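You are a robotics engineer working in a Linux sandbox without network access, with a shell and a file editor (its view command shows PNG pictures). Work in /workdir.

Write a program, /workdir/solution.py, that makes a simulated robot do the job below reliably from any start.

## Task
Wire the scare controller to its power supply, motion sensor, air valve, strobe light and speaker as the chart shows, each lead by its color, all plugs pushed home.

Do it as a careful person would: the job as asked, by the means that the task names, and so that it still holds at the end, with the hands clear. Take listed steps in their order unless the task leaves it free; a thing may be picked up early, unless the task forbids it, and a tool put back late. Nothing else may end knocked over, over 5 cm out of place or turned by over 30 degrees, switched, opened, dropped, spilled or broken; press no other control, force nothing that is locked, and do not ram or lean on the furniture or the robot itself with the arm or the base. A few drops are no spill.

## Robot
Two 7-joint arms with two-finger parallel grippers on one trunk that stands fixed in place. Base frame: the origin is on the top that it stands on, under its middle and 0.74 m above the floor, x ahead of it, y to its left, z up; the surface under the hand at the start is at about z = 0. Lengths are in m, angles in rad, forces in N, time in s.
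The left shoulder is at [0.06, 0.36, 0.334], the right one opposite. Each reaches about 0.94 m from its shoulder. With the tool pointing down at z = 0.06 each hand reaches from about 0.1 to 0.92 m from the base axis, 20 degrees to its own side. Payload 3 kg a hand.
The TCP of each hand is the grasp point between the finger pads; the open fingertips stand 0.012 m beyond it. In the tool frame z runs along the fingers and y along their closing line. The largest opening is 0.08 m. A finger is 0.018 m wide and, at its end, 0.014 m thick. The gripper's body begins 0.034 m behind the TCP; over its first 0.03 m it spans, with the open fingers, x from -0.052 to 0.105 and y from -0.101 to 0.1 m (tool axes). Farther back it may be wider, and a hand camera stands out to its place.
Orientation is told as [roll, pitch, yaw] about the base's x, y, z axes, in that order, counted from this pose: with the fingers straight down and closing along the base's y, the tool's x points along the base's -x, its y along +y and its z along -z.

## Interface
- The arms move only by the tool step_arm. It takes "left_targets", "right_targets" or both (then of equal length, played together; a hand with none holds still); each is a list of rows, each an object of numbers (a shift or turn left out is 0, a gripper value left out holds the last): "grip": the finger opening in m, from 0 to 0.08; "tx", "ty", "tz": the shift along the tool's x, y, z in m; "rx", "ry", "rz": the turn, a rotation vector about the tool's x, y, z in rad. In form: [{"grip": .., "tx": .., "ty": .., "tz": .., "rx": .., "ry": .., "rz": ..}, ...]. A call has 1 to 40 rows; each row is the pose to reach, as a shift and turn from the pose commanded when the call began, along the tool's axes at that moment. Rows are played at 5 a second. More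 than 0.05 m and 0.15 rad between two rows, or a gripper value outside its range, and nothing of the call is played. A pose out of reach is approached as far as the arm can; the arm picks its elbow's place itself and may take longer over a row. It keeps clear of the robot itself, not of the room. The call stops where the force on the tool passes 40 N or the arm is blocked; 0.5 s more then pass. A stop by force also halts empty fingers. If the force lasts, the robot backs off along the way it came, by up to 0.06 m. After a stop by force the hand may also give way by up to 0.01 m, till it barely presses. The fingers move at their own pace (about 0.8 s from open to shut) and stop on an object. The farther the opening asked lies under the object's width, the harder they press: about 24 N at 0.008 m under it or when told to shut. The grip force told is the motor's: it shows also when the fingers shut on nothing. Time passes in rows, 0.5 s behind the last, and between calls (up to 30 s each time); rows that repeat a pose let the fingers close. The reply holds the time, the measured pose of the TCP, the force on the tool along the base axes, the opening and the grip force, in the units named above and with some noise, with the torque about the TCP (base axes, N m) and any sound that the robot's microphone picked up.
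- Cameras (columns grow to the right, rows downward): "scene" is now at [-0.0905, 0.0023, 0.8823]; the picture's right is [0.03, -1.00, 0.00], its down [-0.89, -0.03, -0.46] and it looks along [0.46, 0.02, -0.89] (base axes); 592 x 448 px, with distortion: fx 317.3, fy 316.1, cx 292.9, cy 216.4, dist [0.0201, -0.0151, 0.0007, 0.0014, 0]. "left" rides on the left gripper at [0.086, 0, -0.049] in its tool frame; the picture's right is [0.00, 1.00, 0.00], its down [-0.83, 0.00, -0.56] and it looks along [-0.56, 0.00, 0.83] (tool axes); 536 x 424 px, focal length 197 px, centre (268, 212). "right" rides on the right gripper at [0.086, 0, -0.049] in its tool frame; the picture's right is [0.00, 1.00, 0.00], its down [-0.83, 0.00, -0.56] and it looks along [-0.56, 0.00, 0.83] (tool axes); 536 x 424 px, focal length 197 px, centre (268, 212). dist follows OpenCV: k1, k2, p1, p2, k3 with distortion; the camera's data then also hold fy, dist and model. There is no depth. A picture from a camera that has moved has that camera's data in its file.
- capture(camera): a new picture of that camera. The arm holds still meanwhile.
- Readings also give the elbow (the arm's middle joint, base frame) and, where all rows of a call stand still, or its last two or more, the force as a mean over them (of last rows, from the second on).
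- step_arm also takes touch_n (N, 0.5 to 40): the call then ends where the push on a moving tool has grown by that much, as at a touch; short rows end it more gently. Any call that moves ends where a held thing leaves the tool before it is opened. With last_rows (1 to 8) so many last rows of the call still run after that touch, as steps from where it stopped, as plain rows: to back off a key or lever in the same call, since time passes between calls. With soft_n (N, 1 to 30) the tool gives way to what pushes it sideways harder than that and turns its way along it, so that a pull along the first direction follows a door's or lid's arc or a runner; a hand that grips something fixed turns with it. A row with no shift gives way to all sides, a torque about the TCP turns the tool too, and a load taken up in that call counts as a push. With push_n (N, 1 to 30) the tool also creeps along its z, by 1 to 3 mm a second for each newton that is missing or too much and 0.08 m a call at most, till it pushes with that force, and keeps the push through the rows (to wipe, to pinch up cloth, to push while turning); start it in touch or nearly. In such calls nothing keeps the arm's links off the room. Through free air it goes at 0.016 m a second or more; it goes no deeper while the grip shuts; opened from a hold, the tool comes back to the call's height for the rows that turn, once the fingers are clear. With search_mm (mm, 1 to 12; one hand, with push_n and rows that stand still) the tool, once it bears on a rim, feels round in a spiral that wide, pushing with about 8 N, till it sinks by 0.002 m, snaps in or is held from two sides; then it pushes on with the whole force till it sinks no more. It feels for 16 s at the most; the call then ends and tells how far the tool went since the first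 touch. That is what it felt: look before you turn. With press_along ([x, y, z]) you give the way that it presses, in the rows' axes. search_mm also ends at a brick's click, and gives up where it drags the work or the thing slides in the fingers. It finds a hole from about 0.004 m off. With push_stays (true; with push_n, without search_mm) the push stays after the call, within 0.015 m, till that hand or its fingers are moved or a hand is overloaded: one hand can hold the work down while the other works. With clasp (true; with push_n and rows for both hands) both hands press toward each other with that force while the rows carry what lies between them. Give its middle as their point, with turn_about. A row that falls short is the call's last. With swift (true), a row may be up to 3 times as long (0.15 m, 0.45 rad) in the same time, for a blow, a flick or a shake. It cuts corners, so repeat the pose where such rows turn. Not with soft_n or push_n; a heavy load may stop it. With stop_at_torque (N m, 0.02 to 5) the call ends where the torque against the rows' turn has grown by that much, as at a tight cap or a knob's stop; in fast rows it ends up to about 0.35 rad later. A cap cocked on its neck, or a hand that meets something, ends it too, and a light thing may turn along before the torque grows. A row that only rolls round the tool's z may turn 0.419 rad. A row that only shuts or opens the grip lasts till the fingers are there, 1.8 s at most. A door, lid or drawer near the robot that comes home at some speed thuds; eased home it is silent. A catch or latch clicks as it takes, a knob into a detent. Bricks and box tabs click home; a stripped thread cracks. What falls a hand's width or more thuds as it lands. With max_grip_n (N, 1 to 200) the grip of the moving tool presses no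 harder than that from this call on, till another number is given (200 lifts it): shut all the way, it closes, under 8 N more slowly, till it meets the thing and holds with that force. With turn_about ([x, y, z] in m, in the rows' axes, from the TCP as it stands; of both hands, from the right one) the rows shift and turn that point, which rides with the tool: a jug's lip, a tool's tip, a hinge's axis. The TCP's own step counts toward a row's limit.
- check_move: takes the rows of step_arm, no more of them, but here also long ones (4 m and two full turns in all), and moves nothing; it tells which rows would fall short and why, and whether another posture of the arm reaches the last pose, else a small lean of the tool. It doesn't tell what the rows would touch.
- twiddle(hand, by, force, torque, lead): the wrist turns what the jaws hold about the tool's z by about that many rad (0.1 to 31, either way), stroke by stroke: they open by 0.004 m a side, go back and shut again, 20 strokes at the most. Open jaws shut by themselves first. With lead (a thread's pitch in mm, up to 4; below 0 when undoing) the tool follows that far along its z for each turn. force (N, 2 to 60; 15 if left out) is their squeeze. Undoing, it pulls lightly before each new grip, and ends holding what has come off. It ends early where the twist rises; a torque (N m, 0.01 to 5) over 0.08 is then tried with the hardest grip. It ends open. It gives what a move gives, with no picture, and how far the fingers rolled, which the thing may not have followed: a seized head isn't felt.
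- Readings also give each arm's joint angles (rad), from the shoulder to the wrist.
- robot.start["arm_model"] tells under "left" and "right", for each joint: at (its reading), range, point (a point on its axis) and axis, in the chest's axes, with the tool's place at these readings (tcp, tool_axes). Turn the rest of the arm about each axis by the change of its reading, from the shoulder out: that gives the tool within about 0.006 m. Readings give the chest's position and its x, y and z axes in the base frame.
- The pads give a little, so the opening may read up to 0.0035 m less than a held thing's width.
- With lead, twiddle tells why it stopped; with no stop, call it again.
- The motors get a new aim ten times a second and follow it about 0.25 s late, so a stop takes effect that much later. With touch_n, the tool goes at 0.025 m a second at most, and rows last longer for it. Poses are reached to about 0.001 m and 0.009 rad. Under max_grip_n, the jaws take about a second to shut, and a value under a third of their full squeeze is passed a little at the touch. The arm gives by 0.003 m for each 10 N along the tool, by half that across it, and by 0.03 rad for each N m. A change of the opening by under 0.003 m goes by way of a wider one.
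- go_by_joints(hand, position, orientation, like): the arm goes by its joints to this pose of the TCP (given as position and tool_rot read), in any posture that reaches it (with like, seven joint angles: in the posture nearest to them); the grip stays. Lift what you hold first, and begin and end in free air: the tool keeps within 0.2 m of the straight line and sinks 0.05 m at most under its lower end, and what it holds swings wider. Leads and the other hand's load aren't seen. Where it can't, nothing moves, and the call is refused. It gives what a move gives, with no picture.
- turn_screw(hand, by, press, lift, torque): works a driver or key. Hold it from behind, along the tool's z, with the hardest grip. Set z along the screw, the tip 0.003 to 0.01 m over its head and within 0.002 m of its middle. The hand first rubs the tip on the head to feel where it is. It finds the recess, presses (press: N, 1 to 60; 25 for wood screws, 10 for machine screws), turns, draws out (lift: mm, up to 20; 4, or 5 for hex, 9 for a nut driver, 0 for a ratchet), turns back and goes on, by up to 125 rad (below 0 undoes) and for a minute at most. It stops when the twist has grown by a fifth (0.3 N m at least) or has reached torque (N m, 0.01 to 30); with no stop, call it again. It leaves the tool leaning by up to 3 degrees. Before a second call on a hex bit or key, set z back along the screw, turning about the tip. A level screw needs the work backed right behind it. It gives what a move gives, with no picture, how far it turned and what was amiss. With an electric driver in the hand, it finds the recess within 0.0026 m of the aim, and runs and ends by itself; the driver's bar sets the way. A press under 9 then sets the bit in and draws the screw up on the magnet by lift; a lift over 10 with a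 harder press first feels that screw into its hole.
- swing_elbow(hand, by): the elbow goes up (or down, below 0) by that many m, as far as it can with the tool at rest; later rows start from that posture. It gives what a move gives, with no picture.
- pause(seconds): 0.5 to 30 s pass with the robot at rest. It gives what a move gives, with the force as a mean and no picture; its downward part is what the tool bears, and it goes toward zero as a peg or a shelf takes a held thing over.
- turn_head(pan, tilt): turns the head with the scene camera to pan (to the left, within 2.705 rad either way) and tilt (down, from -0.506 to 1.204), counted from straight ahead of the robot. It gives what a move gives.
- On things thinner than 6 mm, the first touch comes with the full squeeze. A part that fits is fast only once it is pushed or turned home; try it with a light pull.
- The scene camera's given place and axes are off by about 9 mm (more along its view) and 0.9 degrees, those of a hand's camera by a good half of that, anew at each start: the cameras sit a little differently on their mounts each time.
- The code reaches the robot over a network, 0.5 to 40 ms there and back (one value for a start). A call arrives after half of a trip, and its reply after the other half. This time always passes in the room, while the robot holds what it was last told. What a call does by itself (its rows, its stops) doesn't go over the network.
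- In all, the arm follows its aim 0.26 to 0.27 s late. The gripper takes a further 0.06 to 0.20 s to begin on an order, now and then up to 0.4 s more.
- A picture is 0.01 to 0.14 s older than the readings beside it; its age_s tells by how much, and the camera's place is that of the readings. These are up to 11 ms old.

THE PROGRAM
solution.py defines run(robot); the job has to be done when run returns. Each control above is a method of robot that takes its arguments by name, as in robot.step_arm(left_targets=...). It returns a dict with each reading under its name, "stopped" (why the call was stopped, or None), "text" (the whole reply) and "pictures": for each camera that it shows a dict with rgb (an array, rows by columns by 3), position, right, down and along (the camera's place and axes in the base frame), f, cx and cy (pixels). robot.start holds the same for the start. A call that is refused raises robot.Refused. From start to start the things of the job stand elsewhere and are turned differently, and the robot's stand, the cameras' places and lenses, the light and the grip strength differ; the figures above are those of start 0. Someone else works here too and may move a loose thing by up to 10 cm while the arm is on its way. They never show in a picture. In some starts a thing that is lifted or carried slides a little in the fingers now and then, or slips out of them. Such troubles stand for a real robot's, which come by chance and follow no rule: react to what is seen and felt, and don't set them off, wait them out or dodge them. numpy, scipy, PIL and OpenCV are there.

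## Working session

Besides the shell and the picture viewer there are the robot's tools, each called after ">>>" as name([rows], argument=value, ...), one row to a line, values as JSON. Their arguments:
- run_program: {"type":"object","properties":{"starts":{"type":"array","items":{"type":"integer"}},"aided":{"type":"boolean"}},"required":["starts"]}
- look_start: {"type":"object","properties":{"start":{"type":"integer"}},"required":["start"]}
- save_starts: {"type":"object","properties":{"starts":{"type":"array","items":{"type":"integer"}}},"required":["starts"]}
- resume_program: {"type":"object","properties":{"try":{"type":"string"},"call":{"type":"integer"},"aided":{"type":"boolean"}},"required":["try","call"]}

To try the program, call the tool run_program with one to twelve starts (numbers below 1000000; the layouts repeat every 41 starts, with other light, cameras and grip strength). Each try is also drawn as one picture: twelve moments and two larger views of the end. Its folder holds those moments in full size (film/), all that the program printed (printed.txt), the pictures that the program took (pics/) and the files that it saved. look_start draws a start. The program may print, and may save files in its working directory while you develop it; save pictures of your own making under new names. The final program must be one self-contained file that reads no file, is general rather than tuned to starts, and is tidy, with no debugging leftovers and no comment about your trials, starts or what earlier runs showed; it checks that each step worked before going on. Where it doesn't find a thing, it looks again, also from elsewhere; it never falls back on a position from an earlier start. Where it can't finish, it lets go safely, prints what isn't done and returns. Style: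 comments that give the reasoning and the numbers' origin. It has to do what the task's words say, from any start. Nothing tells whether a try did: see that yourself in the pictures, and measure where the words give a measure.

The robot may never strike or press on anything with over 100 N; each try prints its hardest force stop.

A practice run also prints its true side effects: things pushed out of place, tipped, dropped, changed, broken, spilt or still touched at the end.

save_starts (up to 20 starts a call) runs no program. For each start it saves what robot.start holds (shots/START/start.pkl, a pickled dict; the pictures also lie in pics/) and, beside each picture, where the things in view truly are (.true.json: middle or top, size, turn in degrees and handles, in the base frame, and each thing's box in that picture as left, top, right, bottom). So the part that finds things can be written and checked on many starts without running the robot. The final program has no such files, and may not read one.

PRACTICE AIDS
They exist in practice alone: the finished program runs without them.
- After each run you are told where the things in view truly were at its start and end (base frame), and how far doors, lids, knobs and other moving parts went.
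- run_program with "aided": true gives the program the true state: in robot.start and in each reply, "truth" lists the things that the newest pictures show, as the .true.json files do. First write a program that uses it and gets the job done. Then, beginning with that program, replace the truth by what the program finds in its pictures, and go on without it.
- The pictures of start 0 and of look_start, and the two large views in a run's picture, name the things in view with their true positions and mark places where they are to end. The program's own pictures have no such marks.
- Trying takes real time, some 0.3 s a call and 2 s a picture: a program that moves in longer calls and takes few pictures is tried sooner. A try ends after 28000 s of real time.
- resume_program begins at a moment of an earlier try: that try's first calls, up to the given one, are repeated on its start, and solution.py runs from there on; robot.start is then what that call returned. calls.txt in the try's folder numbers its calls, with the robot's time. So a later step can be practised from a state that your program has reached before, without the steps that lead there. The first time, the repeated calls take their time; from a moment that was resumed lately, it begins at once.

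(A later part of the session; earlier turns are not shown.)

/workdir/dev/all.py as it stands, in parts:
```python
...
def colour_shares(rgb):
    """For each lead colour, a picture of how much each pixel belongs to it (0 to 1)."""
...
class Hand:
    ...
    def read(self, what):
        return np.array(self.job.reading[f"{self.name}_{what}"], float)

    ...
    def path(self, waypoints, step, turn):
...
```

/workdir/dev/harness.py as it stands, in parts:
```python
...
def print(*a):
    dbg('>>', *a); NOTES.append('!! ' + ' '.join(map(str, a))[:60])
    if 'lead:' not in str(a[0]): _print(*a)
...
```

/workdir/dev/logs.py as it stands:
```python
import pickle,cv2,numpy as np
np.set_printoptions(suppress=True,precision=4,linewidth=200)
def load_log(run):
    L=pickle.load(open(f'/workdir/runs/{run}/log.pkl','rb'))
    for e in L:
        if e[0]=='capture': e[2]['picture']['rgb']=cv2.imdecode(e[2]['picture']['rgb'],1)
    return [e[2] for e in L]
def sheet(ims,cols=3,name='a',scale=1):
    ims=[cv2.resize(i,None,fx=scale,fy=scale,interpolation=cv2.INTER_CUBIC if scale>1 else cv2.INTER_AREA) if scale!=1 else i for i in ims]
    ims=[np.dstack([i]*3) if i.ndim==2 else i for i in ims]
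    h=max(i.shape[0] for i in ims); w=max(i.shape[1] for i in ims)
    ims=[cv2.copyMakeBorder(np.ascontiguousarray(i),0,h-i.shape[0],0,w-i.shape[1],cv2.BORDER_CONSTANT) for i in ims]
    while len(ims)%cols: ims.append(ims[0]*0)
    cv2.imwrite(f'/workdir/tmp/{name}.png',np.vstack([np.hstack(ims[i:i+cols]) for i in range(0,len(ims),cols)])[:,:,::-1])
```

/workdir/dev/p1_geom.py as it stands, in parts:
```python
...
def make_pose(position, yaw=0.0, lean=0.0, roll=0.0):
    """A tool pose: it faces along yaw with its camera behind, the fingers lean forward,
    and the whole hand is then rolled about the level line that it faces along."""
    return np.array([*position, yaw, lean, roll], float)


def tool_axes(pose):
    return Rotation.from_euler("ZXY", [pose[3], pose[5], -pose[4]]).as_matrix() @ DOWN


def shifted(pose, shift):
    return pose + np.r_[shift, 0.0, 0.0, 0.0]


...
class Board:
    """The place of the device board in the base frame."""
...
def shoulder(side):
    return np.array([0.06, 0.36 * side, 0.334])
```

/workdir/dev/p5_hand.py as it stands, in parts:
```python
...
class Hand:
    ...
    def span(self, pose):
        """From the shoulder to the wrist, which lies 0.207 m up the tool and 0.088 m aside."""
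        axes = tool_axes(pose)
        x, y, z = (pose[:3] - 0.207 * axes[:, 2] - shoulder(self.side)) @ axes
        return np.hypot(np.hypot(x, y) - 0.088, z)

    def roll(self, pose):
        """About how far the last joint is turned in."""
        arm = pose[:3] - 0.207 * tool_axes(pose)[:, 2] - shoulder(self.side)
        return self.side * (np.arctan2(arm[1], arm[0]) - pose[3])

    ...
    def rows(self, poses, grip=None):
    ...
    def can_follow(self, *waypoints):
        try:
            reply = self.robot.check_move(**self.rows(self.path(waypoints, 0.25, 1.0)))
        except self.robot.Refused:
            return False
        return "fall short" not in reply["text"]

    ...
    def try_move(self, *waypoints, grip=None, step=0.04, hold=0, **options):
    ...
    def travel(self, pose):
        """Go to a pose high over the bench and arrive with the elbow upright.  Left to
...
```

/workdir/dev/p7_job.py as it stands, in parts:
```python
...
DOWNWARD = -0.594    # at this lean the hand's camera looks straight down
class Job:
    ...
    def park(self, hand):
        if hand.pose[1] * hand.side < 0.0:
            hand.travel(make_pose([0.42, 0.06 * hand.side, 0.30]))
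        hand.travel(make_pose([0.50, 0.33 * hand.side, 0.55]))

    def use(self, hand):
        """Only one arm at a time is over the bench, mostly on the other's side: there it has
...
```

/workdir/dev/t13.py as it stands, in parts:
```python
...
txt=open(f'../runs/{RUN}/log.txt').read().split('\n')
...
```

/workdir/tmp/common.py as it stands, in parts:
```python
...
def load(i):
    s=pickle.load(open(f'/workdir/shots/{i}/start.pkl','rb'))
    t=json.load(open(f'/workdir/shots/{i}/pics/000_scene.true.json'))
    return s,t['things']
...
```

```bash
cd /workdir/dev; grep -n -A16 "== step" ../runs/012_start5/log.txt | head -17 | cut -c1-230; python3 -c "
from logs import *
L=load_log('012_start5')
sheet([L[i]['picture']['rgb'] for i in (12,13,14,15,16,17)],3,'a')
"; python3 - <<'E'
import json,glob,numpy as np
xs=[]
for s in range(40):
    T={}
    for f in glob.glob(f'/workdir/shots/{s}/pics/*.true.json')+glob.glob(f'/workdir/shots/{s}/*.true.json'):
        d=json.load(open(f)); d=d if isinstance(d,list) else d.get('things',d)
        for t in d:
            if t['name'].endswith('plug'): T[tuple(t['centre'])]=t['name']
    c=sorted(T,key=lambda c:-c[0])
    xs.append((s,len(c),[ (T[k][:2],k[0],k[1]) for k in c[:3] if k[0]>0.405], min(k[0] for k in c)))
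for x in xs: print(x)
E
```

```text
48:== step 48.1 yellow 2 along left move 4.08
49-Grasp(hand=<<run_path>.Hand object at 0x7fa7880817f0>, kind='along', turn=1.5707963267948966, lean=0.25, opening=0.04, low=0.0015, aside=-0.002, cost=0.38999999999999996) -0.020492250656086952 0.0
50-    #36 r t=52.0 [0.4993, -0.3309, 0.5508] [0.002, 0.002, 0.0] F [-0.3, 0.0, -0.3] w 0.0799    J [0.056, -0.339, 0.009, 1.868, 0.003, 1.614, 0.063]
51-    #37 l t=53.8 [0.4192, 0.0598, 0.2999] [0.002, 0.0, 0.002] F [0.3, 0.7, -0.1] w 0.0801    J [0.663, -0.197, 0.033, 2.381, 0.007, 0.96, 0.691]
52-    #39 l t=56.0 [0.4253, -0.0897, 0.1126] [0.0, -0.248, -0.021] F [0.9, 0.5, 0.7] w 0.0396    
53-    #40 picture 14 left
54-aim 1 [ 0.4305 -0.0904  0.0079] [-90.3664  -0.3288] m0.88 c0.00 ERR [-0.6 -0.6  0.9] tilt 90/90 yaw 179.0
55-    #41 l t=57.5 [0.4241, -0.0904, 0.054] [0.0, -0.25, -0.012] F [0.4, -0.1, 0.3] w 0.0396    
56-    #42 picture 15 left
57-aim 2 [ 0.4306 -0.0905  0.0079] [-89.2106  -0.6845] m0.89 c0.00 ERR [-0.5 -0.4  0.9] tilt 90/91 yaw 179.0
58-    #43 l t=58.4 [0.4253, -0.091, 0.0399] [-0.002, -0.25, 0.021] F [-0.2, -0.7, -0.9] w 0.0396    
59-    #44 l t=60.4 [0.4243, -0.0903, 0.0251] [-0.002, -0.25, 0.01] F [-0.3, 0.2, -0.4] w 0.0396 {'touch_n': 4.0}   
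60-    #45 l t=61.5 [0.424, -0.0906, 0.0256] [-0.004, -0.25, 0.01] F [-0.9, -1.1, 1.6] w 0.0    
61->> yellow lead: the fingers shut to 0.0000 m
62-    #46 l t=62.9 [0.4239, -0.0906, 0.1178] [-0.002, -0.25, 0.01] F [0.1, 0.0, -0.6] w 0.0    
63-    #47 l t=63.8 [0.4246, -0.091, 0.161] [-0.002, -0.25, 0.01] F [-0.8, -0.7, 0.3] w 0.0    
64-    #48 l t=65.9 [0.4201, -0.1753, 0.2204] [0.0, 0.592, -0.002] F [-0.8, 0.6, -0.1] w 0.0    J [0.552, 0.689, 0.403, 1.414, 0.208, 1.459, 0.853]
(0, 10, [('bl', 0.419, 0.128)], 0.186)
(1, 10, [], 0.18)
(2, 10, [], 0.197)
(3, 10, [('ye', 0.43, -0.19), ('bl', 0.421, 0.141)], 0.209)
(4, 10, [('bl', 0.43, -0.296)], 0.231)
(5, 10, [('ye', 0.431, 0.387), ('ye', 0.431, -0.093), ('re', 0.419, -0.238)], 0.154)
(6, 10, [('ye', 0.428, 0.276)], 0.184)
(7, 10, [], 0.23)
(8, 10, [('bl', 0.414, 0.171), ('ye', 0.408, 0.266)], 0.186)
(9, 10, [('bl', 0.412, 0.182)], 0.215)
(10, 10, [], 0.221)
(11, 10, [('re', 0.418, 0.043)], 0.155)
(12, 10, [('bl', 0.425, 0.135), ('ye', 0.41, 0.221), ('gr', 0.407, 0.346)], 0.226)
(13, 10, [('ye', 0.421, -0.25), ('ye', 0.415, 0.23), ('bl', 0.412, 0.102)], 0.14)
(14, 10, [('ye', 0.431, -0.185), ('ye', 0.428, 0.295)], 0.175)
(15, 10, [('re', 0.43, -0.306), ('re', 0.408, 0.169), ('ye', 0.406, -0.157)], 0.143)
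(16, 10, [('ye', 0.422, -0.292)], 0.232)
(17, 10, [], 0.108)
(18, 9, [('bl', 0.414, -0.489)], 0.118)
(19, 9, [], 0.172)
(20, 10, [], 0.267)
(21, 10, [('ye', 0.425, -0.153), ('re', 0.418, 0.103)], 0.188)
(22, 10, [('ye', 0.422, 0.261)], 0.168)
(23, 10, [('bl', 0.418, 0.148), ('ye', 0.414, -0.252), ('bl', 0.409, -0.426)], 0.251)
(24, 10, [('ye', 0.426, 0.32), ('bl', 0.424, 0.146), ('bl', 0.424, -0.33)], 0.165)
(25, 10, [('bl', 0.412, 0.188), ('bl', 0.407, -0.288)], 0.222)
(26, 10, [], 0.231)
(27, 10, [('bl', 0.428, -0.239)], 0.174)
(28, 10, [], 0.145)
(29, 10, [('bl', 0.42, -0.355), ('ye', 0.406, 0.263)], 0.293)
(30, 10, [('ye', 0.414, 0.278), ('ye', 0.414, -0.202)], 0.211)
(31, 10, [('ye', 0.423, -0.143), ('re', 0.42, -0.235), ('ye', 0.412, 0.337)], 0.187)
(32, 10, [('ye', 0.427, -0.16), ('bl', 0.425, 0.236)], 0.212)
(33, 10, [('bl', 0.423, -0.472)], 0.234)
(34, 10, [('bl', 0.419, 0.122)], 0.148)
(35, 10, [('ye', 0.418, -0.155), ('bl', 0.408, 0.242)], 0.224)
(36, 10, [('bl', 0.407, 0.158)], 0.193)
(37, 10, [('re', 0.423, -0.299), ('ye', 0.415, 0.331)], 0.151)
(38, 10, [('re', 0.417, -0.348)], 0.178)
(39, 10, [('ye', 0.427, -0.111)], 0.172)
```

View /workdir/tmp/a.png

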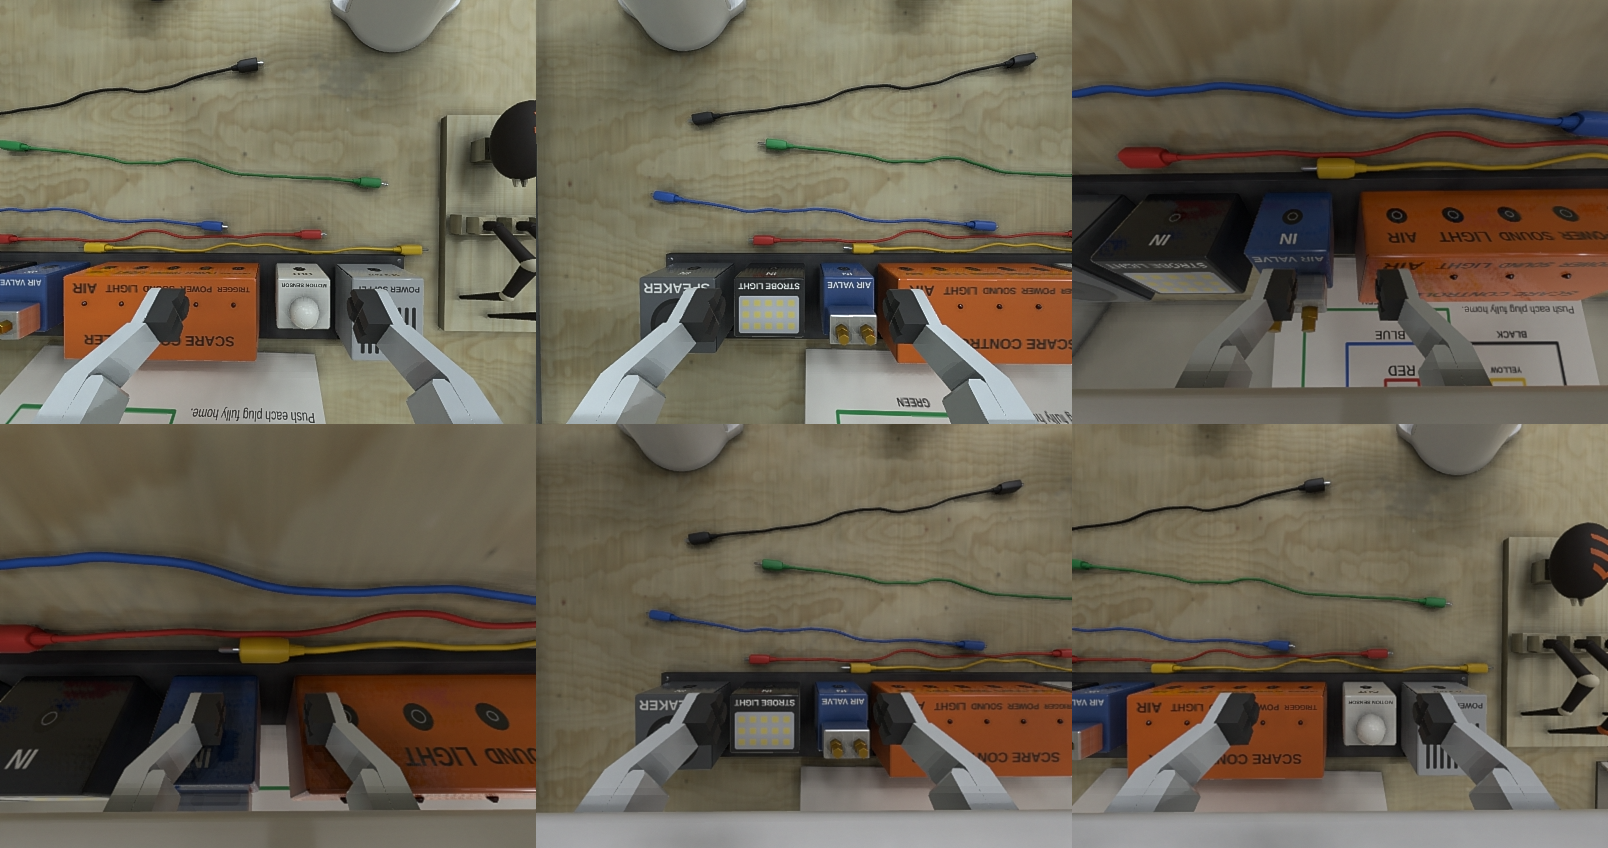

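```bash
cd /workdir/dev; cat t14.py; cat > t15.py <<'E'
from logs import *
import re,sys
sys.path.insert(0,'.')
exec(open('all.py').read())
ims=[]
for r in (0,3,5,16,20,24):
    L=load_log(f'012_start{r}'); txt=open(f'/workdir/runs/012_start{r}/log.txt').read().split('\n'); step=''
    for i,l in enumerate(txt):
        if l.startswith('== step'): step=l
        if l.startswith('held') and 'black' in step:
            k=int(re.search(r'picture (\d+)',txt[i-1]).group(1)); rgb=L[k]['picture']['rgb']
            sh=colour_shares(rgb)['black']
            c=np.s_[225:345,218:318]
            ims.append(np.vstack([np.clip(rgb[c]*1.6,0,255).astype(np.uint8),np.dstack([np.uint8(sh[c]*255)]*3)]))
sheet(ims,8,'a',2)
E
python3 t15.py
```

```text
from t13 import *
rng=np.random.default_rng(0)
ims=[]
for k,l in enumerate(txt):
    if l.startswith('== step'): c=l.split()[3]
    if l.startswith('held'):
        i=int(re.search(r'picture (\d+)',txt[k-1]).group(1)); v,pose=view(i); t=truth(i,c,pose[:3]); A=tool_axes(pose)
        pit=np.radians(90-t['tilt']); ax=turn_z(pose[3])@Rotation.from_euler('y',pit).as_matrix()
        T=Plug(c,t['centre'],ax).changed([-0.002*(c in('yellow','green')),0,0,0,0,0]); loc=in_tool_axes(T,pose); loc.centre[1]=0
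        T=Plug(c,pose[:3]+A@loc.centre,ax)
        out=[]
        for d in ([0,0,0,0,0,0],[0.002,0,-0.003,0,0.15,0],[-0.002,0,0.002,0,-0.15,0]):
            p=fit_plug([v],T.changed(d),(0.003,0.0005,0.003,0.2,0.15,0.02))
            tip=(p.place([0.021,0,0])-T.place([0.021,0,0]))@T.axes*1000
            out.append('x%5.1f z%5.1f p%5.1f m%.2f'%(tip[0],tip[2],np.degrees(np.arcsin(p.axes[2,0]))+90-t['tilt'],p.match))
        print(i,c[:3],L[i]['camera'][0],(loc.centre*1000).round(1),t['tilt'],' | '.join(out))
        if i in (20,48,54,72,104,144,245,251):
            sh=v.shares[c]; im=np.dstack([sh*255]*3).astype(np.uint8); 
            im=cv2.resize(im[235:335,228:308],None,fx=4,fy=4,interpolation=cv2.INTER_NEAREST)
            for part in (PLUG_BODY,PLUG_SLEEVE):
                q=(v.project(T.place(part))-[228,235]+0.5)*4; cv2.polylines(im,[cv2.convexHull(np.int32(q))],True,(255,0,0),1)
            ims.append(im)
sheet(ims,4)
```

View /workdir/tmp/a.png

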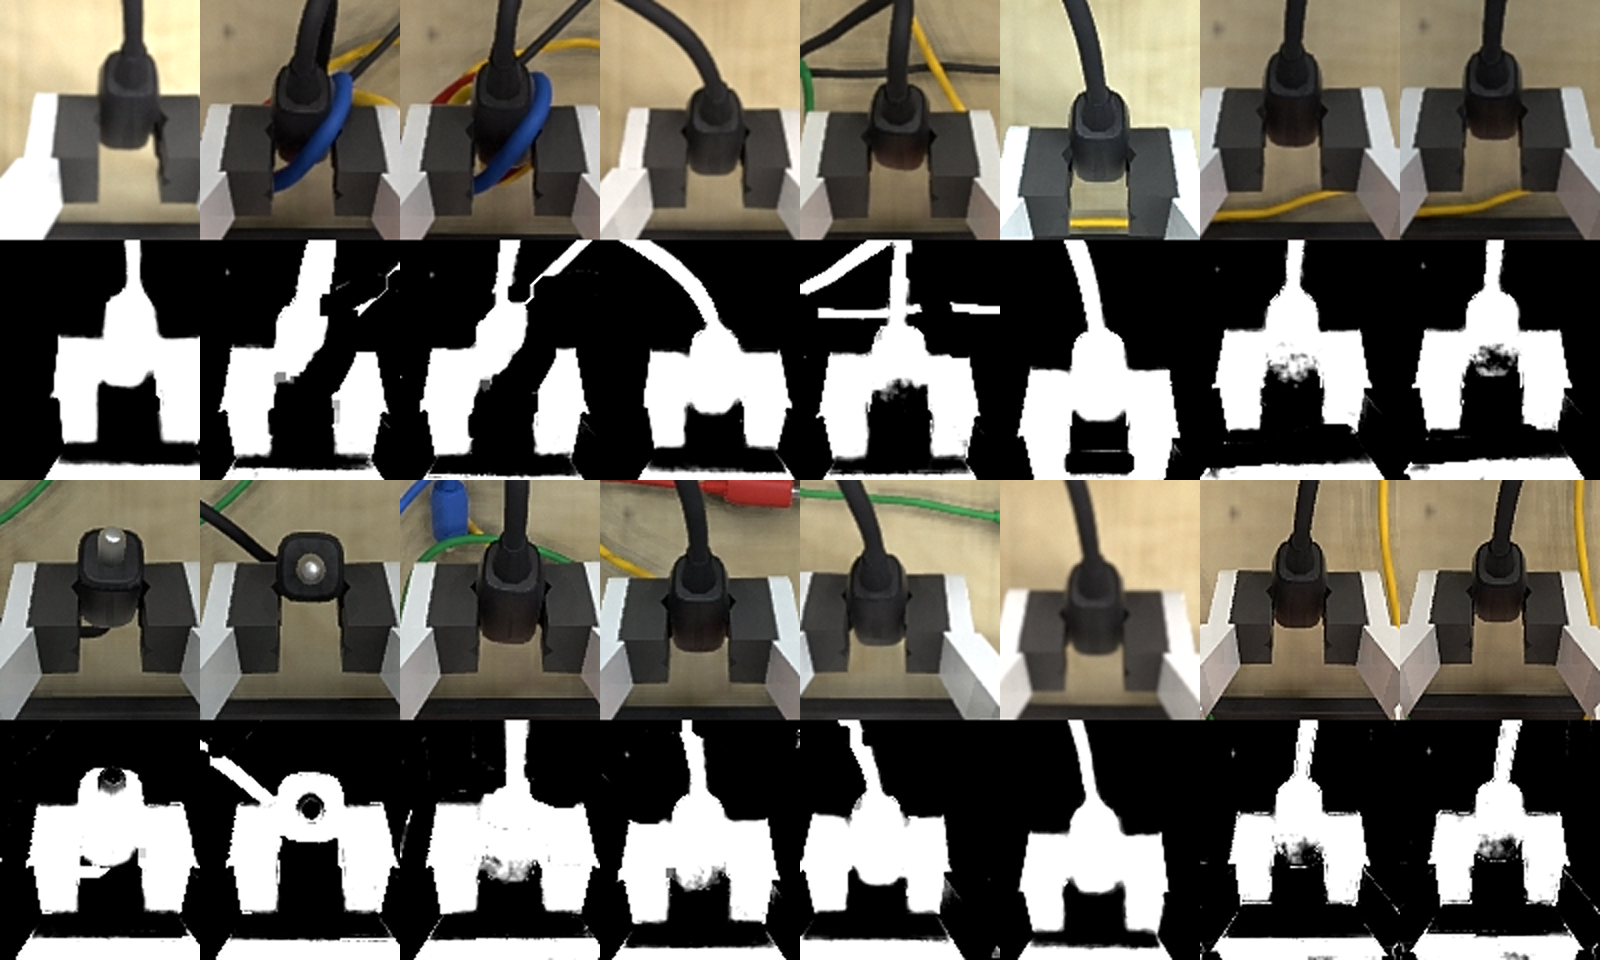

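```bash
cd /workdir/dev; grep -E "^== step|^>>|^option green|^Grasp|out of reach" ../runs/012_start16/log.txt | sed 's/hand=<<run_path>.Hand object at 0x[0-9a-f]*>, //' | cut -c1-330 | head -70
```

```text
== step 51.8 yellow 1 across right in 0.07
Grasp(kind='across', turn=0.0, lean=0.26, opening=0.028, low=0.0015, aside=0.0, cost=0.0) 1.7470577589707537 0.0
== step 89.4 yellow 2 along left move 2.24
Grasp(kind='along', turn=1.5707963267948966, lean=0.4, opening=0.04, low=0.0015, aside=-0.002, cost=0.42) 0.4255304725564448 0.0
    #71 l t=106.9 [0.2105, -0.1798, 0.0613] [0.0, -0.398, 0.426] F [-0.1, -0.4, -0.6] w 0.0292   left hand out of reach, approached as far as the arm can: row 12 (row 12: the arm would meet the other arm; short by 0.019 m and 0.0 rad) 
>> yellow lead: a pose is out of reach
== step 119.8 yellow 2 across left in 0.33
Grasp(kind='across', turn=0.0, lean=0.26, opening=0.028, low=0.0045, aside=0.0, cost=0.12) -1.9357191475589604 -0.0
== step 160.8 blue 5 across right in 2.16
Grasp(kind='across', turn=0.0, lean=0.26, opening=0.022, low=0.0045, aside=0.0, cost=0.18) 1.0387833652706568 0.0
option green 4 [0.2418 0.2626 0.007 ] 100 m0.88 c0.00 (np.float64(2.15), 'across', 'right', None)
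option green 9 [ 0.3334 -0.2747  0.007 ] -77 m0.87 c0.00 (np.float64(2.47), 'across', 'left', array([ 0.1724, -0.0771,  0.0184, -1.9523,  0.26  ,  0.    ]))
== step 204.8 green 4 across right in 2.15
Grasp(kind='across', turn=0.0, lean=0.26, opening=0.028, low=0.0015, aside=0.0, cost=0.0) 1.7493940060382456 0.0
option green 9 [ 0.3335 -0.2753  0.007 ] -77 m0.88 c0.00 (np.float64(2.14), 'across', 'left', array([ 0.1724, -0.0771,  0.0184, -1.9515,  0.26  ,  0.    ]))
== step 245.1 green 9 across left move 2.14
Grasp(kind='across', turn=0.0, lean=0.26, opening=0.028, low=0.0045, aside=0.0, cost=0.12) -1.3514918970425396 0.0
option green 9 [ 0.17   -0.0823  0.0069] -92 m0.89 c0.00 (np.float64(1.93), 'across', 'left', array([ 0.1865, -0.0464,  0.0184, -2.2116,  0.26  ,  0.    ]))
== step 275.9 green 9 across left move 1.93
Grasp(kind='across', turn=0.0, lean=0.26, opening=0.024, low=0.0045, aside=-0.002, cost=0.22) -1.6115583955712318 0.0
option green 9 [ 0.1816 -0.0517  0.0069] -92 m0.90 c0.00 (np.float64(2.11), 'along', 'left', array([ 0.1877,  0.0546,  0.0226, -3.4801,  0.09  ,  0.    ]))
== step 301.2 green 9 along left move 2.11
Grasp(kind='along', turn=-1.5707963267948966, lean=0.09, opening=0.04, low=0.0015, aside=0.0, cost=0.318) -3.1800925065179766 0.0
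>> green lead: the arm can't make that move
option green 9 [ 0.1817 -0.0516  0.0068] -92 m0.90 c0.00 (np.float64(2.23), 'across', 'left', array([ 0.1888,  0.0268,  0.0184, -2.5042,  0.26  ,  0.    ]))
== step 307.8 green 9 across left move 2.23
Grasp(kind='across', turn=0.0, lean=0.26, opening=0.028, low=0.0045, aside=0.0, cost=0.12) -1.6041888049855073 0.0
option green 9 [0.1809 0.0246 0.0069] -114 m0.88 c0.00 (np.float64(1.02), 'across', 'right', None)
== step 334.2 green 9 across right in 1.02
Grasp(kind='across', turn=0.0, lean=0.17, opening=0.028, low=0.0045, aside=0.0, cost=0.21) 4.297436792929272 0.0
>> green lead: the arm can't make that move
option green 9 [0.1804 0.0242 0.0069] -113 m0.89 c0.00 (np.float64(2.14), 'reversed', 'right', array([0.186 , 0.0542, 0.0173, 1.1651, 0.09  , 0.    ]))
== step 348.8 green 9 reversed right move 2.14
Grasp(kind='reversed', turn=3.141592653589793, lean=0.09, opening=0.028, low=0.0045, aside=0.0, cost=0.29000000000000004) 1.1651430410707224 0.0
option green 9 [0.1824 0.0539 0.0069] -111 m0.89 c0.00 (np.float64(2.29), 'reversed', 'right', array([0.1553, 0.0672, 0.0184, 1.2034, 0.26  , 0.    ]))
== step 371.7 green 9 reversed right move 2.29
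Grasp(kind='reversed', turn=3.141592653589793, lean=0.26, opening=0.028, low=0.0045, aside=0.0, cost=0.12) 1.2033634476072663 0.0
option green 9 [0.1547 0.0696 0.0069] -119 m0.89 c0.00 (np.float64(2.44), 'across', 'right', None)
== step 395.9 green 9 across right in 2.44
Grasp(kind='across', turn=0.0, lean=0.17, opening=0.028, low=0.0045, aside=0.0, cost=0.21) 4.1981346348057915 0.0
>> green lead: the arm can't make that move
option green 9 [0.1552 0.07   0.0069] -120 m0.89 c0.00 (np.float64(2.62), 'reversed', 'right', array([0.1549, 0.0974, 0.0184, 1.0504, 0.26  , 0.    ]))
== step 402.1 green 9 reversed right move 2.62
Grasp(kind='reversed', turn=3.141592653589793, lean=0.26, opening=0.028, low=0.0045, aside=0.0, cost=0.12) 1.0503594923780328 0.0
option green 9 [0.1517 0.1012 0.0069] -130 m0.89 c0.00 (np.float64(3.05), 'reversed', 'right', array([0.1408, 0.1293, 0.0173, 0.8787, 0.09  , 0.    ]))
== step 425.6 green 9 reversed right move 3.05
Grasp(kind='reversed', turn=3.141592653589793, lean=0.09, opening=0.028, low=0.0045, aside=0.0, cost=0.29000000000000004) 0.8786516802012816 0.0
option green 9 [0.1381 0.1293 0.007 ] -140 m0.89 c0.00 (np.float64(3.67), 'reversed', 'right', array([0.172 , 0.1279, 0.0173, 0.6932, 0.09  , 0.    ]))
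== step 448.6 green 9 reversed right move 3.67
Grasp(kind='reversed', turn=3.141592653589793, lean=0.09, opening=0.024, low=0.0045, aside=0.002, cost=0.39) 0.6932059796908057 0.0
option green 9 [0.1715 0.1273 0.007 ] -133 m0.89 c0.00 (np.float64(3.91), 'across', 'right', None)
== step 472.8 green 9 across right in 3.91
Grasp(kind='across', turn=0.0, lean=0.17, opening=0.028, low=0.0045, aside=0.0, cost=0.21) 3.9574277726194484 0.0
>> green lead: the arm can't make that move
== step 479.1 black 0 across left in 0.62
Grasp(kind='across', turn=0.0, lean=0.26, opening=0.028, low=0.0045, aside=0.0, cost=0.12) -1.2728929776630649 -0.0
    #349 l t=532.5 [0.3904, 0.214, 0.0678] [0.002, -0.498, 0.0] F [-0.7, -0.9, 0.4] w 0.0134   left hand out of reach, approached as far as the arm can: row 11 (row 11: joint 4, 6 at its end (1 is at the shoulder); short by 0.012 m and 0.0 rad) 
>> black lead: a pose is out of reach
== step 548.4 black 3 across left in 0.27
Grasp(kind='across', turn=0.0, lean=0.26, opening=0.028, low=0.0015, aside=0.0, cost=0.0) -1.8452038468219012 -0.0
== step 585.2 red 7 along left move 1.21
Grasp(kind='along', turn=-1.5707963267948966, lean=0.09, opening=0.04, low=0.0015, aside=0.0, cost=0.318) -3.1029578391030936 0.0
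== step 615.6 red 7 across left in 0.0
Grasp(kind='across', turn=0.0, lean=0.26, opening=0.028, low=0.0015, aside=0.0, cost=0.0) -1.5257881388074108 -0.0
== step 653.8 red 6 across right in 0.25
Grasp(kind='across', turn=0.0, lean=0.26, opening=0.028, low=0.0045, aside=0.0, cost=0.12) 1.636692765447997 0.0
== step 692.1 blue 8 across right in 0.61
Grasp(kind='across', turn=0.0, lean=0.17, opening=0.028, low=0.0045, aside=0.0, cost=0.21) 0.21203611187467075 0.0
>> blue lead: the fingers shut to 0.0028 m
>> Sockets still empty: [0, 8, 9]
```

```bash
cd /workdir/dev; python3 -c "
import pickle,numpy as np
np.set_printoptions(suppress=True,precision=4,linewidth=200)
s=pickle.load(open('../shots/16/start.pkl','rb'))
m=s['arm_model']
for k,v in m['right'].items():
    if isinstance(v,list) and isinstance(v[0],dict):
        for j in v: print(j)
    else: print(k,v)
"; python3 -c "
from logs import *
L=load_log('012_start16')
sheet([L[i]['picture']['rgb'] for i in (12,13,38,39,62,63)],3,'a')
"
```

```text
at [-0.10873, -0.22009, 0.01553, 2.44835, 0.00436, 0.91316, -0.09599]
range [[-2.86234, 2.86234], [-1.72788, 1.72788], [-2.86234, 2.86234], [0.10472, 3.03687], [-2.86234, 2.86234], [-0.57596, 3.12414], [-3.64774, 2.07694]]
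point [[0.06, -0.36, 0.0], [0.06, -0.36, 0.0], [-0.0086, -0.3525, 0.3084], [0.0716, -0.36, 0.3264], [0.4243, -0.3936, 0.157], [0.4243, -0.3936, 0.157], [0.5119, -0.402, 0.05]]
axis [[0.0, 0.0, 1.0], [0.1084, 0.9941, 0.0], [-0.217, 0.0237, 0.9759], [0.0933, 0.9956, -0.0034], [0.7878, -0.0759, -0.6112], [0.0959, 0.9954, 0.0], [0.0, 0.0, -1.0]]
slides [False, False, False, False, False, False, False]
tcp [0.5119, -0.402, -0.05]
tool_axes [[-1.0, 0.0, 0.0], [0.0, 1.0, 0.0], [0.0, 0.0, -1.0]]
```

View /workdir/tmp/a.png

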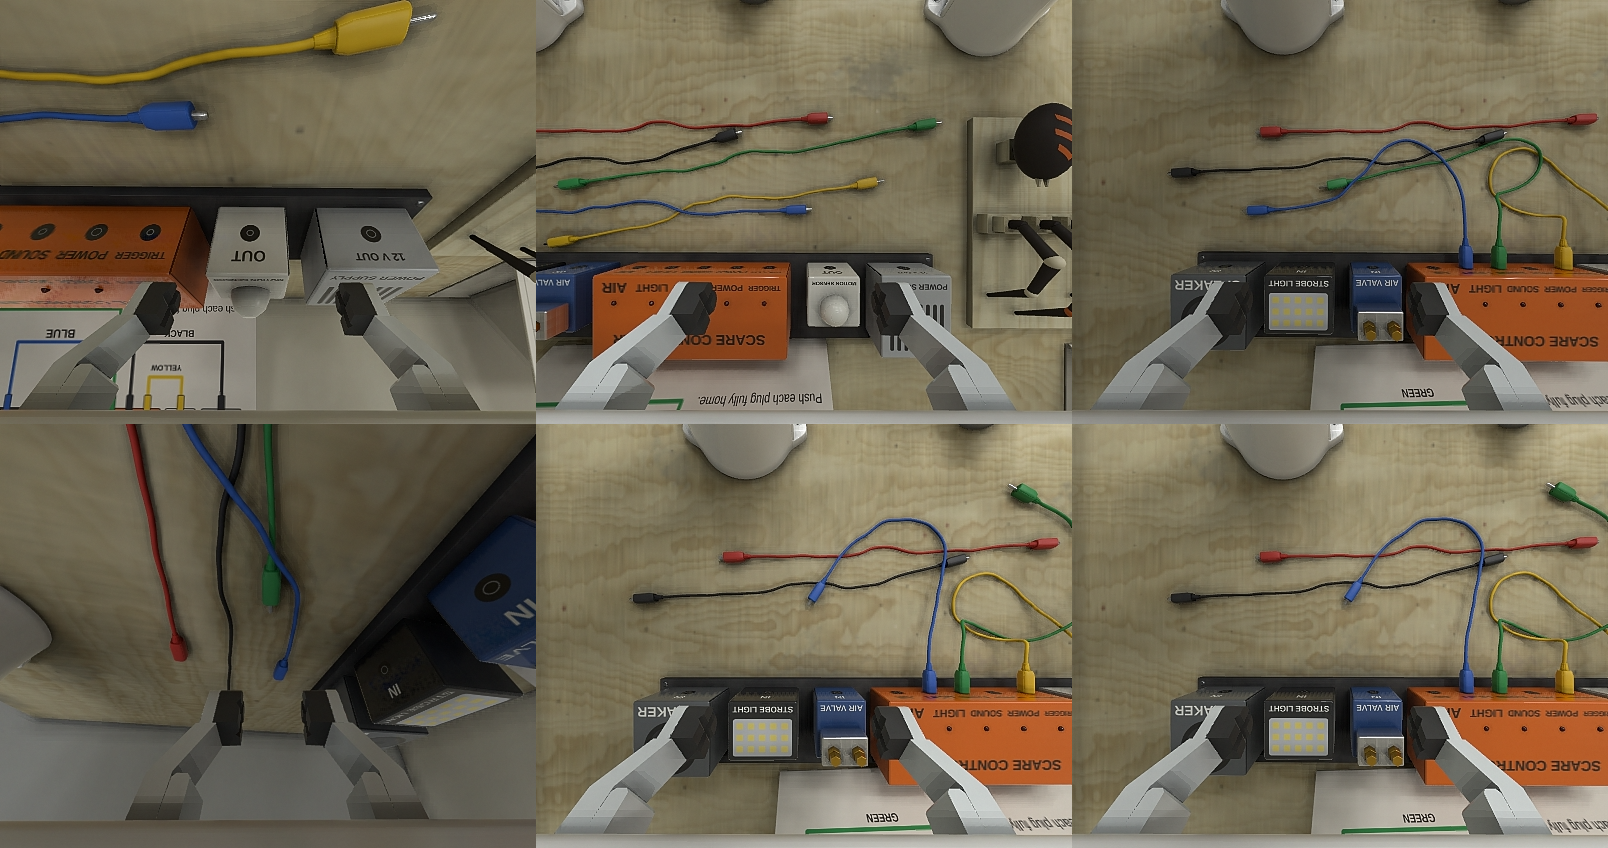

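```bash
cd /workdir/dev; cat > t16.py <<'E'
from logs import *
exec(open('p1_geom.py').read())
L1,L2=np.hypot(.316,.0825),np.hypot(.384,.0825); B=np.arctan2(.0825,.384)
def posture(pose,side,phi):
    A=tool_axes(pose); z=A[:,2]; F=pose[:3]-0.207*z; S=shoulder(side)
    o=F-S; o=o-(o@z)*z; o/=np.linalg.norm(o); t=np.cross(o,z)  # to the left
    u=np.cos(phi)*o+np.sin(phi)*t
    W=F-0.088*u; d=W-S; s=np.linalg.norm(d); d/=s
    g=np.arccos(np.clip((s*s+L2*L2-L1*L1)/(2*s*L2),-1,1))
    h=np.hypot(d@u,d@z); c=np.cos(g+B)/h
    if abs(c)>1: return None
    th=np.arctan2(d@z,d@u)+np.arccos(c); a=np.cos(th)*u+np.sin(th)*z
    p=a-(a@d)*d; p/=np.linalg.norm(p); e=np.cos(g)*d+np.sin(g)*p
    E=W-L2*e
    q7=np.arctan2(np.cross(-A[:,0],u)@-z,-A[:,0]@u)
    return s,np.pi/2-th,q7,E
if __name__=='__main__':
  for name,pose in [('green',make_pose([0.333,-0.275,0.018],-1.34,0.26)),('green .09',make_pose([0.333,-0.275,0.018],-1.34,0.09)),('blue',make_pose([0.3746,-0.395,0.018],-1.52,0.1)),('along',make_pose([0.414,-0.489,0.022],0,0.25)),('sock9',make_pose([0.41,-0.425,0.052],0,0.26)),('sock9 .17',make_pose([0.41,-0.425,0.052],0,0.17)),('g2',make_pose([0.28,-0.25,0.018],-1.5,0.26))]:
    print(name)
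    for phi in (-0.9,-0.6,-0.3,0,0.3,0.6):
        r=posture(pose,-1,phi)
        if r: print('  ',phi,'span %.3f q6 %.2f q7 %.2f'%r[:3],r[3].round(2))
E
python3 t16.py; grep -h "^sockets" ../runs/012_start*/log.txt | tail -1; python3 - <<'E'
import json,glob,numpy as np
for s in range(40):
    for f in glob.glob(f'/workdir/shots/{s}/pics/*scene*.true.json')+glob.glob(f'/workdir/shots/{s}/*scene*.true.json'):
        d=json.load(open(f)); d=d if isinstance(d,list) else d.get('things',d)
        print(s,[t.get('centre') for t in d if 'controller' in t['name']][:1],end='; ')
E
```

```text
green
   -0.9 span 0.274 q6 0.13 q7 1.01 [ 0.12 -0.15  0.58]
   -0.6 span 0.253 q6 0.01 q7 1.31 [ 0.15 -0.18  0.59]
   -0.3 span 0.239 q6 -0.02 q7 1.61 [ 0.16 -0.2   0.6 ]
   0 span 0.234 q6 -0.03 q7 1.91 [ 0.16 -0.21  0.61]
   0.3 span 0.239 q6 -0.02 q7 2.21 [ 0.17 -0.22  0.61]
   0.6 span 0.253 q6 0.01 q7 2.51 [ 0.18 -0.24  0.61]
green .09
   -0.9 span 0.266 q6 -0.05 q7 0.84 [ 0.19 -0.24  0.61]
   -0.6 span 0.246 q6 -0.09 q7 1.14 [ 0.2  -0.26  0.61]
   -0.3 span 0.232 q6 -0.10 q7 1.44 [ 0.2  -0.27  0.61]
   0 span 0.227 q6 -0.11 q7 1.74 [ 0.2  -0.27  0.62]
   0.3 span 0.232 q6 -0.10 q7 2.04 [ 0.2  -0.28  0.61]
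   0.6 span 0.246 q6 -0.09 q7 2.34 [ 0.21 -0.28  0.61]
blue
   -0.9 span 0.290 q6 0.02 q7 0.61 [ 0.23 -0.28  0.6 ]
   -0.6 span 0.270 q6 -0.05 q7 0.91 [ 0.24 -0.31  0.61]
   -0.3 span 0.256 q6 -0.07 q7 1.21 [ 0.23 -0.32  0.61]
   0 span 0.252 q6 -0.08 q7 1.51 [ 0.23 -0.33  0.61]
   0.3 span 0.256 q6 -0.07 q7 1.81 [ 0.23 -0.34  0.61]
   0.6 span 0.270 q6 -0.05 q7 2.11 [ 0.23 -0.36  0.61]
along
   -0.9 span 0.310 q6 -0.43 q7 -1.35 [ 0.21 -0.53  0.57]
   -0.6 span 0.293 q6 -0.36 q7 -1.05 [ 0.22 -0.5   0.58]
   -0.3 span 0.281 q6 -0.33 q7 -0.75 [ 0.22 -0.49  0.59]
   0 span 0.277 q6 -0.33 q7 -0.45 [ 0.23 -0.47  0.59]
   0.3 span 0.281 q6 -0.33 q7 -0.15 [ 0.24 -0.46  0.59]
   0.6 span 0.293 q6 -0.36 q7 0.15 [ 0.25 -0.44  0.59]
sock9
   -0.9 span 0.277 q6 -0.43 q7 -1.14 [ 0.21 -0.48  0.59]
   -0.6 span 0.259 q6 -0.36 q7 -0.84 [ 0.21 -0.45  0.61]
   -0.3 span 0.247 q6 -0.33 q7 -0.54 [ 0.21 -0.43  0.62]
   0 span 0.242 q6 -0.32 q7 -0.24 [ 0.21 -0.41  0.62]
   0.3 span 0.247 q6 -0.33 q7 0.06 [ 0.22 -0.4   0.62]
   0.6 span 0.259 q6 -0.36 q7 0.36 [ 0.23 -0.38  0.61]
sock9 .17
   -0.9 span 0.290 q6 -0.15 q7 -1.12 [ 0.21 -0.4   0.62]
   -0.6 span 0.270 q6 -0.15 q7 -0.82 [ 0.21 -0.4   0.62]
   -0.3 span 0.257 q6 -0.16 q7 -0.52 [ 0.2  -0.4   0.62]
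   0 span 0.252 q6 -0.16 q7 -0.22 [ 0.2  -0.4   0.62]
   0.3 span 0.257 q6 -0.16 q7 0.08 [ 0.2  -0.4   0.62]
   0.6 span 0.270 q6 -0.15 q7 0.38 [ 0.21 -0.41  0.62]
g2
   -0.9 span 0.252 q6 0.26 q7 1.32 [ 0.05 -0.14  0.58]
   -0.6 span 0.230 q6 0.08 q7 1.62 [ 0.11 -0.18  0.6 ]
   -0.3 span 0.216 q6 0.03 q7 1.92 [ 0.12 -0.2   0.61]
   0 span 0.211 q6 0.02 q7 2.22 [ 0.14 -0.21  0.62]
   0.3 span 0.216 q6 0.03 q7 2.52 [ 0.15 -0.23  0.62]
   0.6 span 0.230 q6 0.08 q7 2.82 [ 0.17 -0.25  0.62]
sockets [0, 1, 2, 3, 4] [0.4506 0.0447 0.    ] -0.001373590664292561 [  1.113   -5.5384   2.2913 -10.5513  -9.5395  -2.1421] 0.13479744738107513
0 []; 1 []; 2 []; 3 []; 4 []; 5 []; 6 []; 7 []; 8 []; 9 []; 10 []; 11 []; 12 []; 13 []; 14 []; 15 []; 16 []; 17 []; 18 []; 19 []; 20 []; 21 []; 22 []; 23 []; 24 []; 25 []; 26 []; 27 []; 28 []; 29 []; 30 []; 31 []; 32 []; 33 []; 34 []; 35 []; 36 []; 37 []; 38 []; 39 []; 
```

```bash
cd /workdir/dev; cat > x_reach.py <<'E'


def run(robot):
    np.set_printoptions(suppress=True, precision=2, linewidth=200)
    global note, dbg
    note = dbg = lambda *a: None
    job = Job(robot)
    job.board = Board(0.451, -0.055, 0.0)
    for hand in job.hands: job.park(hand)
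    hand = job.hands[1]; job.use(hand)
    hand.travel(make_pose([0.42, -0.22, 0.22], 0, DOWNWARD))
    def route(x, y, yaw, lean, dz=0.0):
        g = make_pose([x, y, 0.018 + dz], yaw, lean)
        return [shifted(g, [0, 0, 0.09]), g, shifted(g, [0, 0, 0.09]), make_pose([0.34, -0.425, 0.105], 0, -0.5), make_pose([0.39, -0.425, 0.09+dz], 0, lean), make_pose([0.39, -0.425, 0.052+dz], 0, lean), make_pose([0.433 if not dz else 0.41, -0.425, 0.052+dz], 0, lean)]
    for lean in (0.17, 0.26):
        for yaw in (-1.9, -1.4, -0.7, 0.0):
            print('lean', lean, 'yaw', yaw)
            for x in (0.38, 0.33, 0.28, 0.23):
                out = []
                for y in (-0.1, -0.2, -0.3, -0.4):
                    r = route(x, y, yaw, lean)
                    a = hand.can_follow(*r[:2]); b = a and hand.can_follow(*r)
                    out.append('%s%s %.3f %5.2f' % ('G' if a else '-', 'I' if b else '-', hand.span(r[1]), hand.roll(r[1])))
                print('  ', x, ' | '.join(out))
    for x, y, yaw, lean in ((0.333, -0.275, -1.34, 0.26), (0.375, -0.395, -1.52, 0.17), (0.28, -0.25, -1.6, 0.17)):
        hand.travel(make_pose([0.42, -0.22, 0.22], 0, DOWNWARD))
        r = route(x, y, yaw, lean, 0.05)
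        print(x, y, yaw, lean, robot.check_move(**hand.rows(hand.path(r, 0.25, 1.0)))['text'][:300])
        for p in r:
            ok = True
            for q in hand.path([p], 0.06, 0.4):
                ok &= hand.try_move(q)
                if hand.read('elbow')[1] < -0.52: break
            print(ok, job.reading['clock'], ((hand.pose - p) * 1000).round(0), hand.read('joint angles'), hand.read('elbow'))
            if hand.read('elbow')[1] < -0.52: break
    job.park(hand)
E
cat p1_geom.py p2_board.py p3_leads.py p4_bench.py p5_hand.py p6_plan.py p7_job.py x_reach.py > ../solution.py
```

```text
(no output)
```

>>> run_program(starts=[16], aided=true)

```text
start 16: the simulator could not run this start; take another
```

>>> run_program(starts=[18], aided=true)

```text
start 18: the program ran to its end; ended at 78 s after 276 calls; force stops 0; side effects: none; picture: runs/014_start18/film.png
truly, at the start (base frame, m): yellow lead middle [0.334, -0.078, 0.003]; yellow plug middle [0.301, 0.16, 0.007], turned -173.0 degrees; yellow plug middle [0.365, -0.315, 0.007], turned 8.0 degrees; black lead middle [0.158, -0.139, 0.003]; black plug middle [0.118, 0.096, 0.007], turned 10.0 degrees; green lead middle [0.277, 0.016, 0.003]; green plug middle [0.267, 0.29, 0.007], turned 2.0 degrees; green plug middle [0.285, -0.259, 0.007], turned -178.0 degrees; blue lead middle [0.406, -0.251, 0.003]; blue plug middle [0.398, -0.013, 0.007], turned -178.0 degrees; blue plug middle [0.414, -0.489, 0.007], turned 2.0 degrees; red lead middle [0.281, -0.182, 0.003]; red plug middle [0.24, 0.052, 0.007], turned 10.0 degrees; red plug middle [0.321, -0.416, 0.007], turned 10.0 degrees; wiring chart middle [0.68, -0.059, 0.133], turned -89.0 degrees;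 short spider leg middle [0.443, 0.357, 0.055], turned 0.0 degrees
truly, at the end (base frame, m): yellow lead middle [0.334, -0.078, 0.003]; yellow plug middle [0.301, 0.16, 0.007], turned -173.0 degrees; yellow plug middle [0.365, -0.315, 0.007], turned 8.0 degrees; black lead middle [0.158, -0.139, 0.003]; black plug middle [0.118, 0.096, 0.007], turned 10.0 degrees; black plug middle [0.196, -0.373, 0.007], turned -171.0 degrees; green lead middle [0.277, 0.016, 0.003]; green plug middle [0.267, 0.29, 0.007], turned 2.0 degrees; green plug middle [0.285, -0.259, 0.007], turned -178.0 degrees; blue lead middle [0.406, -0.251, 0.003]; blue plug middle [0.398, -0.013, 0.007], turned -178.0 degrees; blue plug middle [0.414, -0.489, 0.007], turned 2.0 degrees; red lead middle [0.281, -0.182, 0.003]; red plug middle [0.24, 0.052, 0.007], turned 10.0 degrees; red plug middle [0.321, -0.416, 0.007], turned 10.0 degrees
lean 0.26 yaw 0.0
   0.38 GI 0.315 -0.77 | GI 0.263 -0.54 | GI 0.233 -0.22 | GI 0.231  0.15
   0.33 GI 0.283 -0.88 | GI 0.227 -0.64 | -- 0.196 -0.27 | -- 0.193  0.18
   0.28 GI 0.256 -1.00 | -- 0.195 -0.76 | -- 0.165 -0.35 | -- 0.163  0.24
   0.23 G- 0.233 -1.15 | -- 0.169 -0.94 | -- 0.143 -0.47 | -- 0.142  0.33
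0.333 -0.275 -1.34 0.26 every row is in reach
True 14.9 [ 1.  1. -0.  1. -3.  4.] [ 0.35 -0.43  0.04  3.03 -0.42  0.62  2.08] [ 0.01 -0.37  0.66]
False 17.3 [ 2. -1.  1. -1. -1.  5.] [-1.14 -0.2   1.57  3.02 -0.31  0.17  2.07] [ 0.11 -0.27  0.65]
False 19.4 [  2.   1. -46.   1.   0.  -7.] [-0.08 -0.25  0.48  3.03 -0.38  0.4   2.08] [ 0.06 -0.32  0.66]
False 23.6 [  -2.   38.    1. -333.  193.    0.] [ 1.13 -0.58 -1.48  2.85 -0.76  0.87  0.74] [ 0.06 -0.55  0.6 ]
0.375 -0.395 -1.52 0.17 every row is in reach
True 33.0 [-0. -0. -1.  6.  1.  4.] [-0.28 -0.36  0.24  3.   -0.18  0.49  1.62] [ 0.03 -0.33  0.66]
True 37.2 [-1. -0.  0. -3. -6. -5.] [-1.48 -0.74  1.86  2.84  1.37  0.57  0.63] [ 0.12 -0.12  0.55]
True 39.1 [ 1.  1. -1. -4.  4.  0.] [-1.08 -0.87  1.35  2.91  1.02  0.82  0.82] [ 0.02 -0.12  0.55]
True 44.9 [ 1.  1.  1. -5. -4. -4.] [-1.71 -0.27  1.61  2.73  0.24  0.92 -0.36] [ 0.15 -0.28  0.64]
True 47.2 [-0.  1. -0.  4. -1.  2.] [-0.92 -0.33  0.95  2.96  0.93  0.34 -0.85] [ 0.08 -0.27  0.65]
True 48.0 [-0. -1. -0. -4. -4. -7.] [-1.04 -0.07  1.04  2.96  0.8   0.07 -0.78] [ 0.13 -0.34  0.65]
True 48.9 [1. 0. 0. 3. 3. 7.] [-1.13 -0.02  1.07  2.93  0.57  0.06 -0.63] [ 0.14 -0.36  0.65]
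0.28 -0.25 -1.6 0.17 right hand would fall short: row 5, 6, 7, 8, 9 (row 5: joint 2, 4 at its end (1 is at the shoulder); short by 0.07 m and 0.628 rad; another posture of the arm reaches the last pose)
True 58.5 [ 0. -1. -0.  1. -1.  2.] [-0.38 -1.31  1.37  3.04  1.18  1.3   1.37] [-0.19 -0.17  0.43]
True 60.4 [-0.  1.  1.  3. -3.  0.] [-0.53 -1.25  1.81  2.99  1.58  1.17  1.29] [-0.16 -0.14  0.41]
True 62.2 [-0.  0.  1.  4. -1.  6.] [-0.38 -1.36  1.39  3.03  1.2   1.34  1.36] [-0.19 -0.17  0.41]
False 66.2 [  -44.   153.    48. -1355.   573.   -12.] [-0.57 -1.72  1.5   3.04  1.45  1.69  0.88] [-0.16 -0.12  0.29]
False 69.2 [  -91.   147.    13. -1303.   -97.   -12.] [-0.59 -1.71  1.5   3.04  1.46  1.68  0.81] [-0.15 -0.12  0.29]
False 72.1 [  -91.   147.    51. -1303.   -97.   -12.] [-0.59 -1.71  1.5   3.04  1.46  1.68  0.81] [-0.15 -0.12  0.29]
False 75.1 [ -111.   147.    51. -1303.   -97.   -12.] [-0.59 -1.71  1.5   3.04  1.46  1.68  0.81] [-0.15 -0.12  0.29]
```

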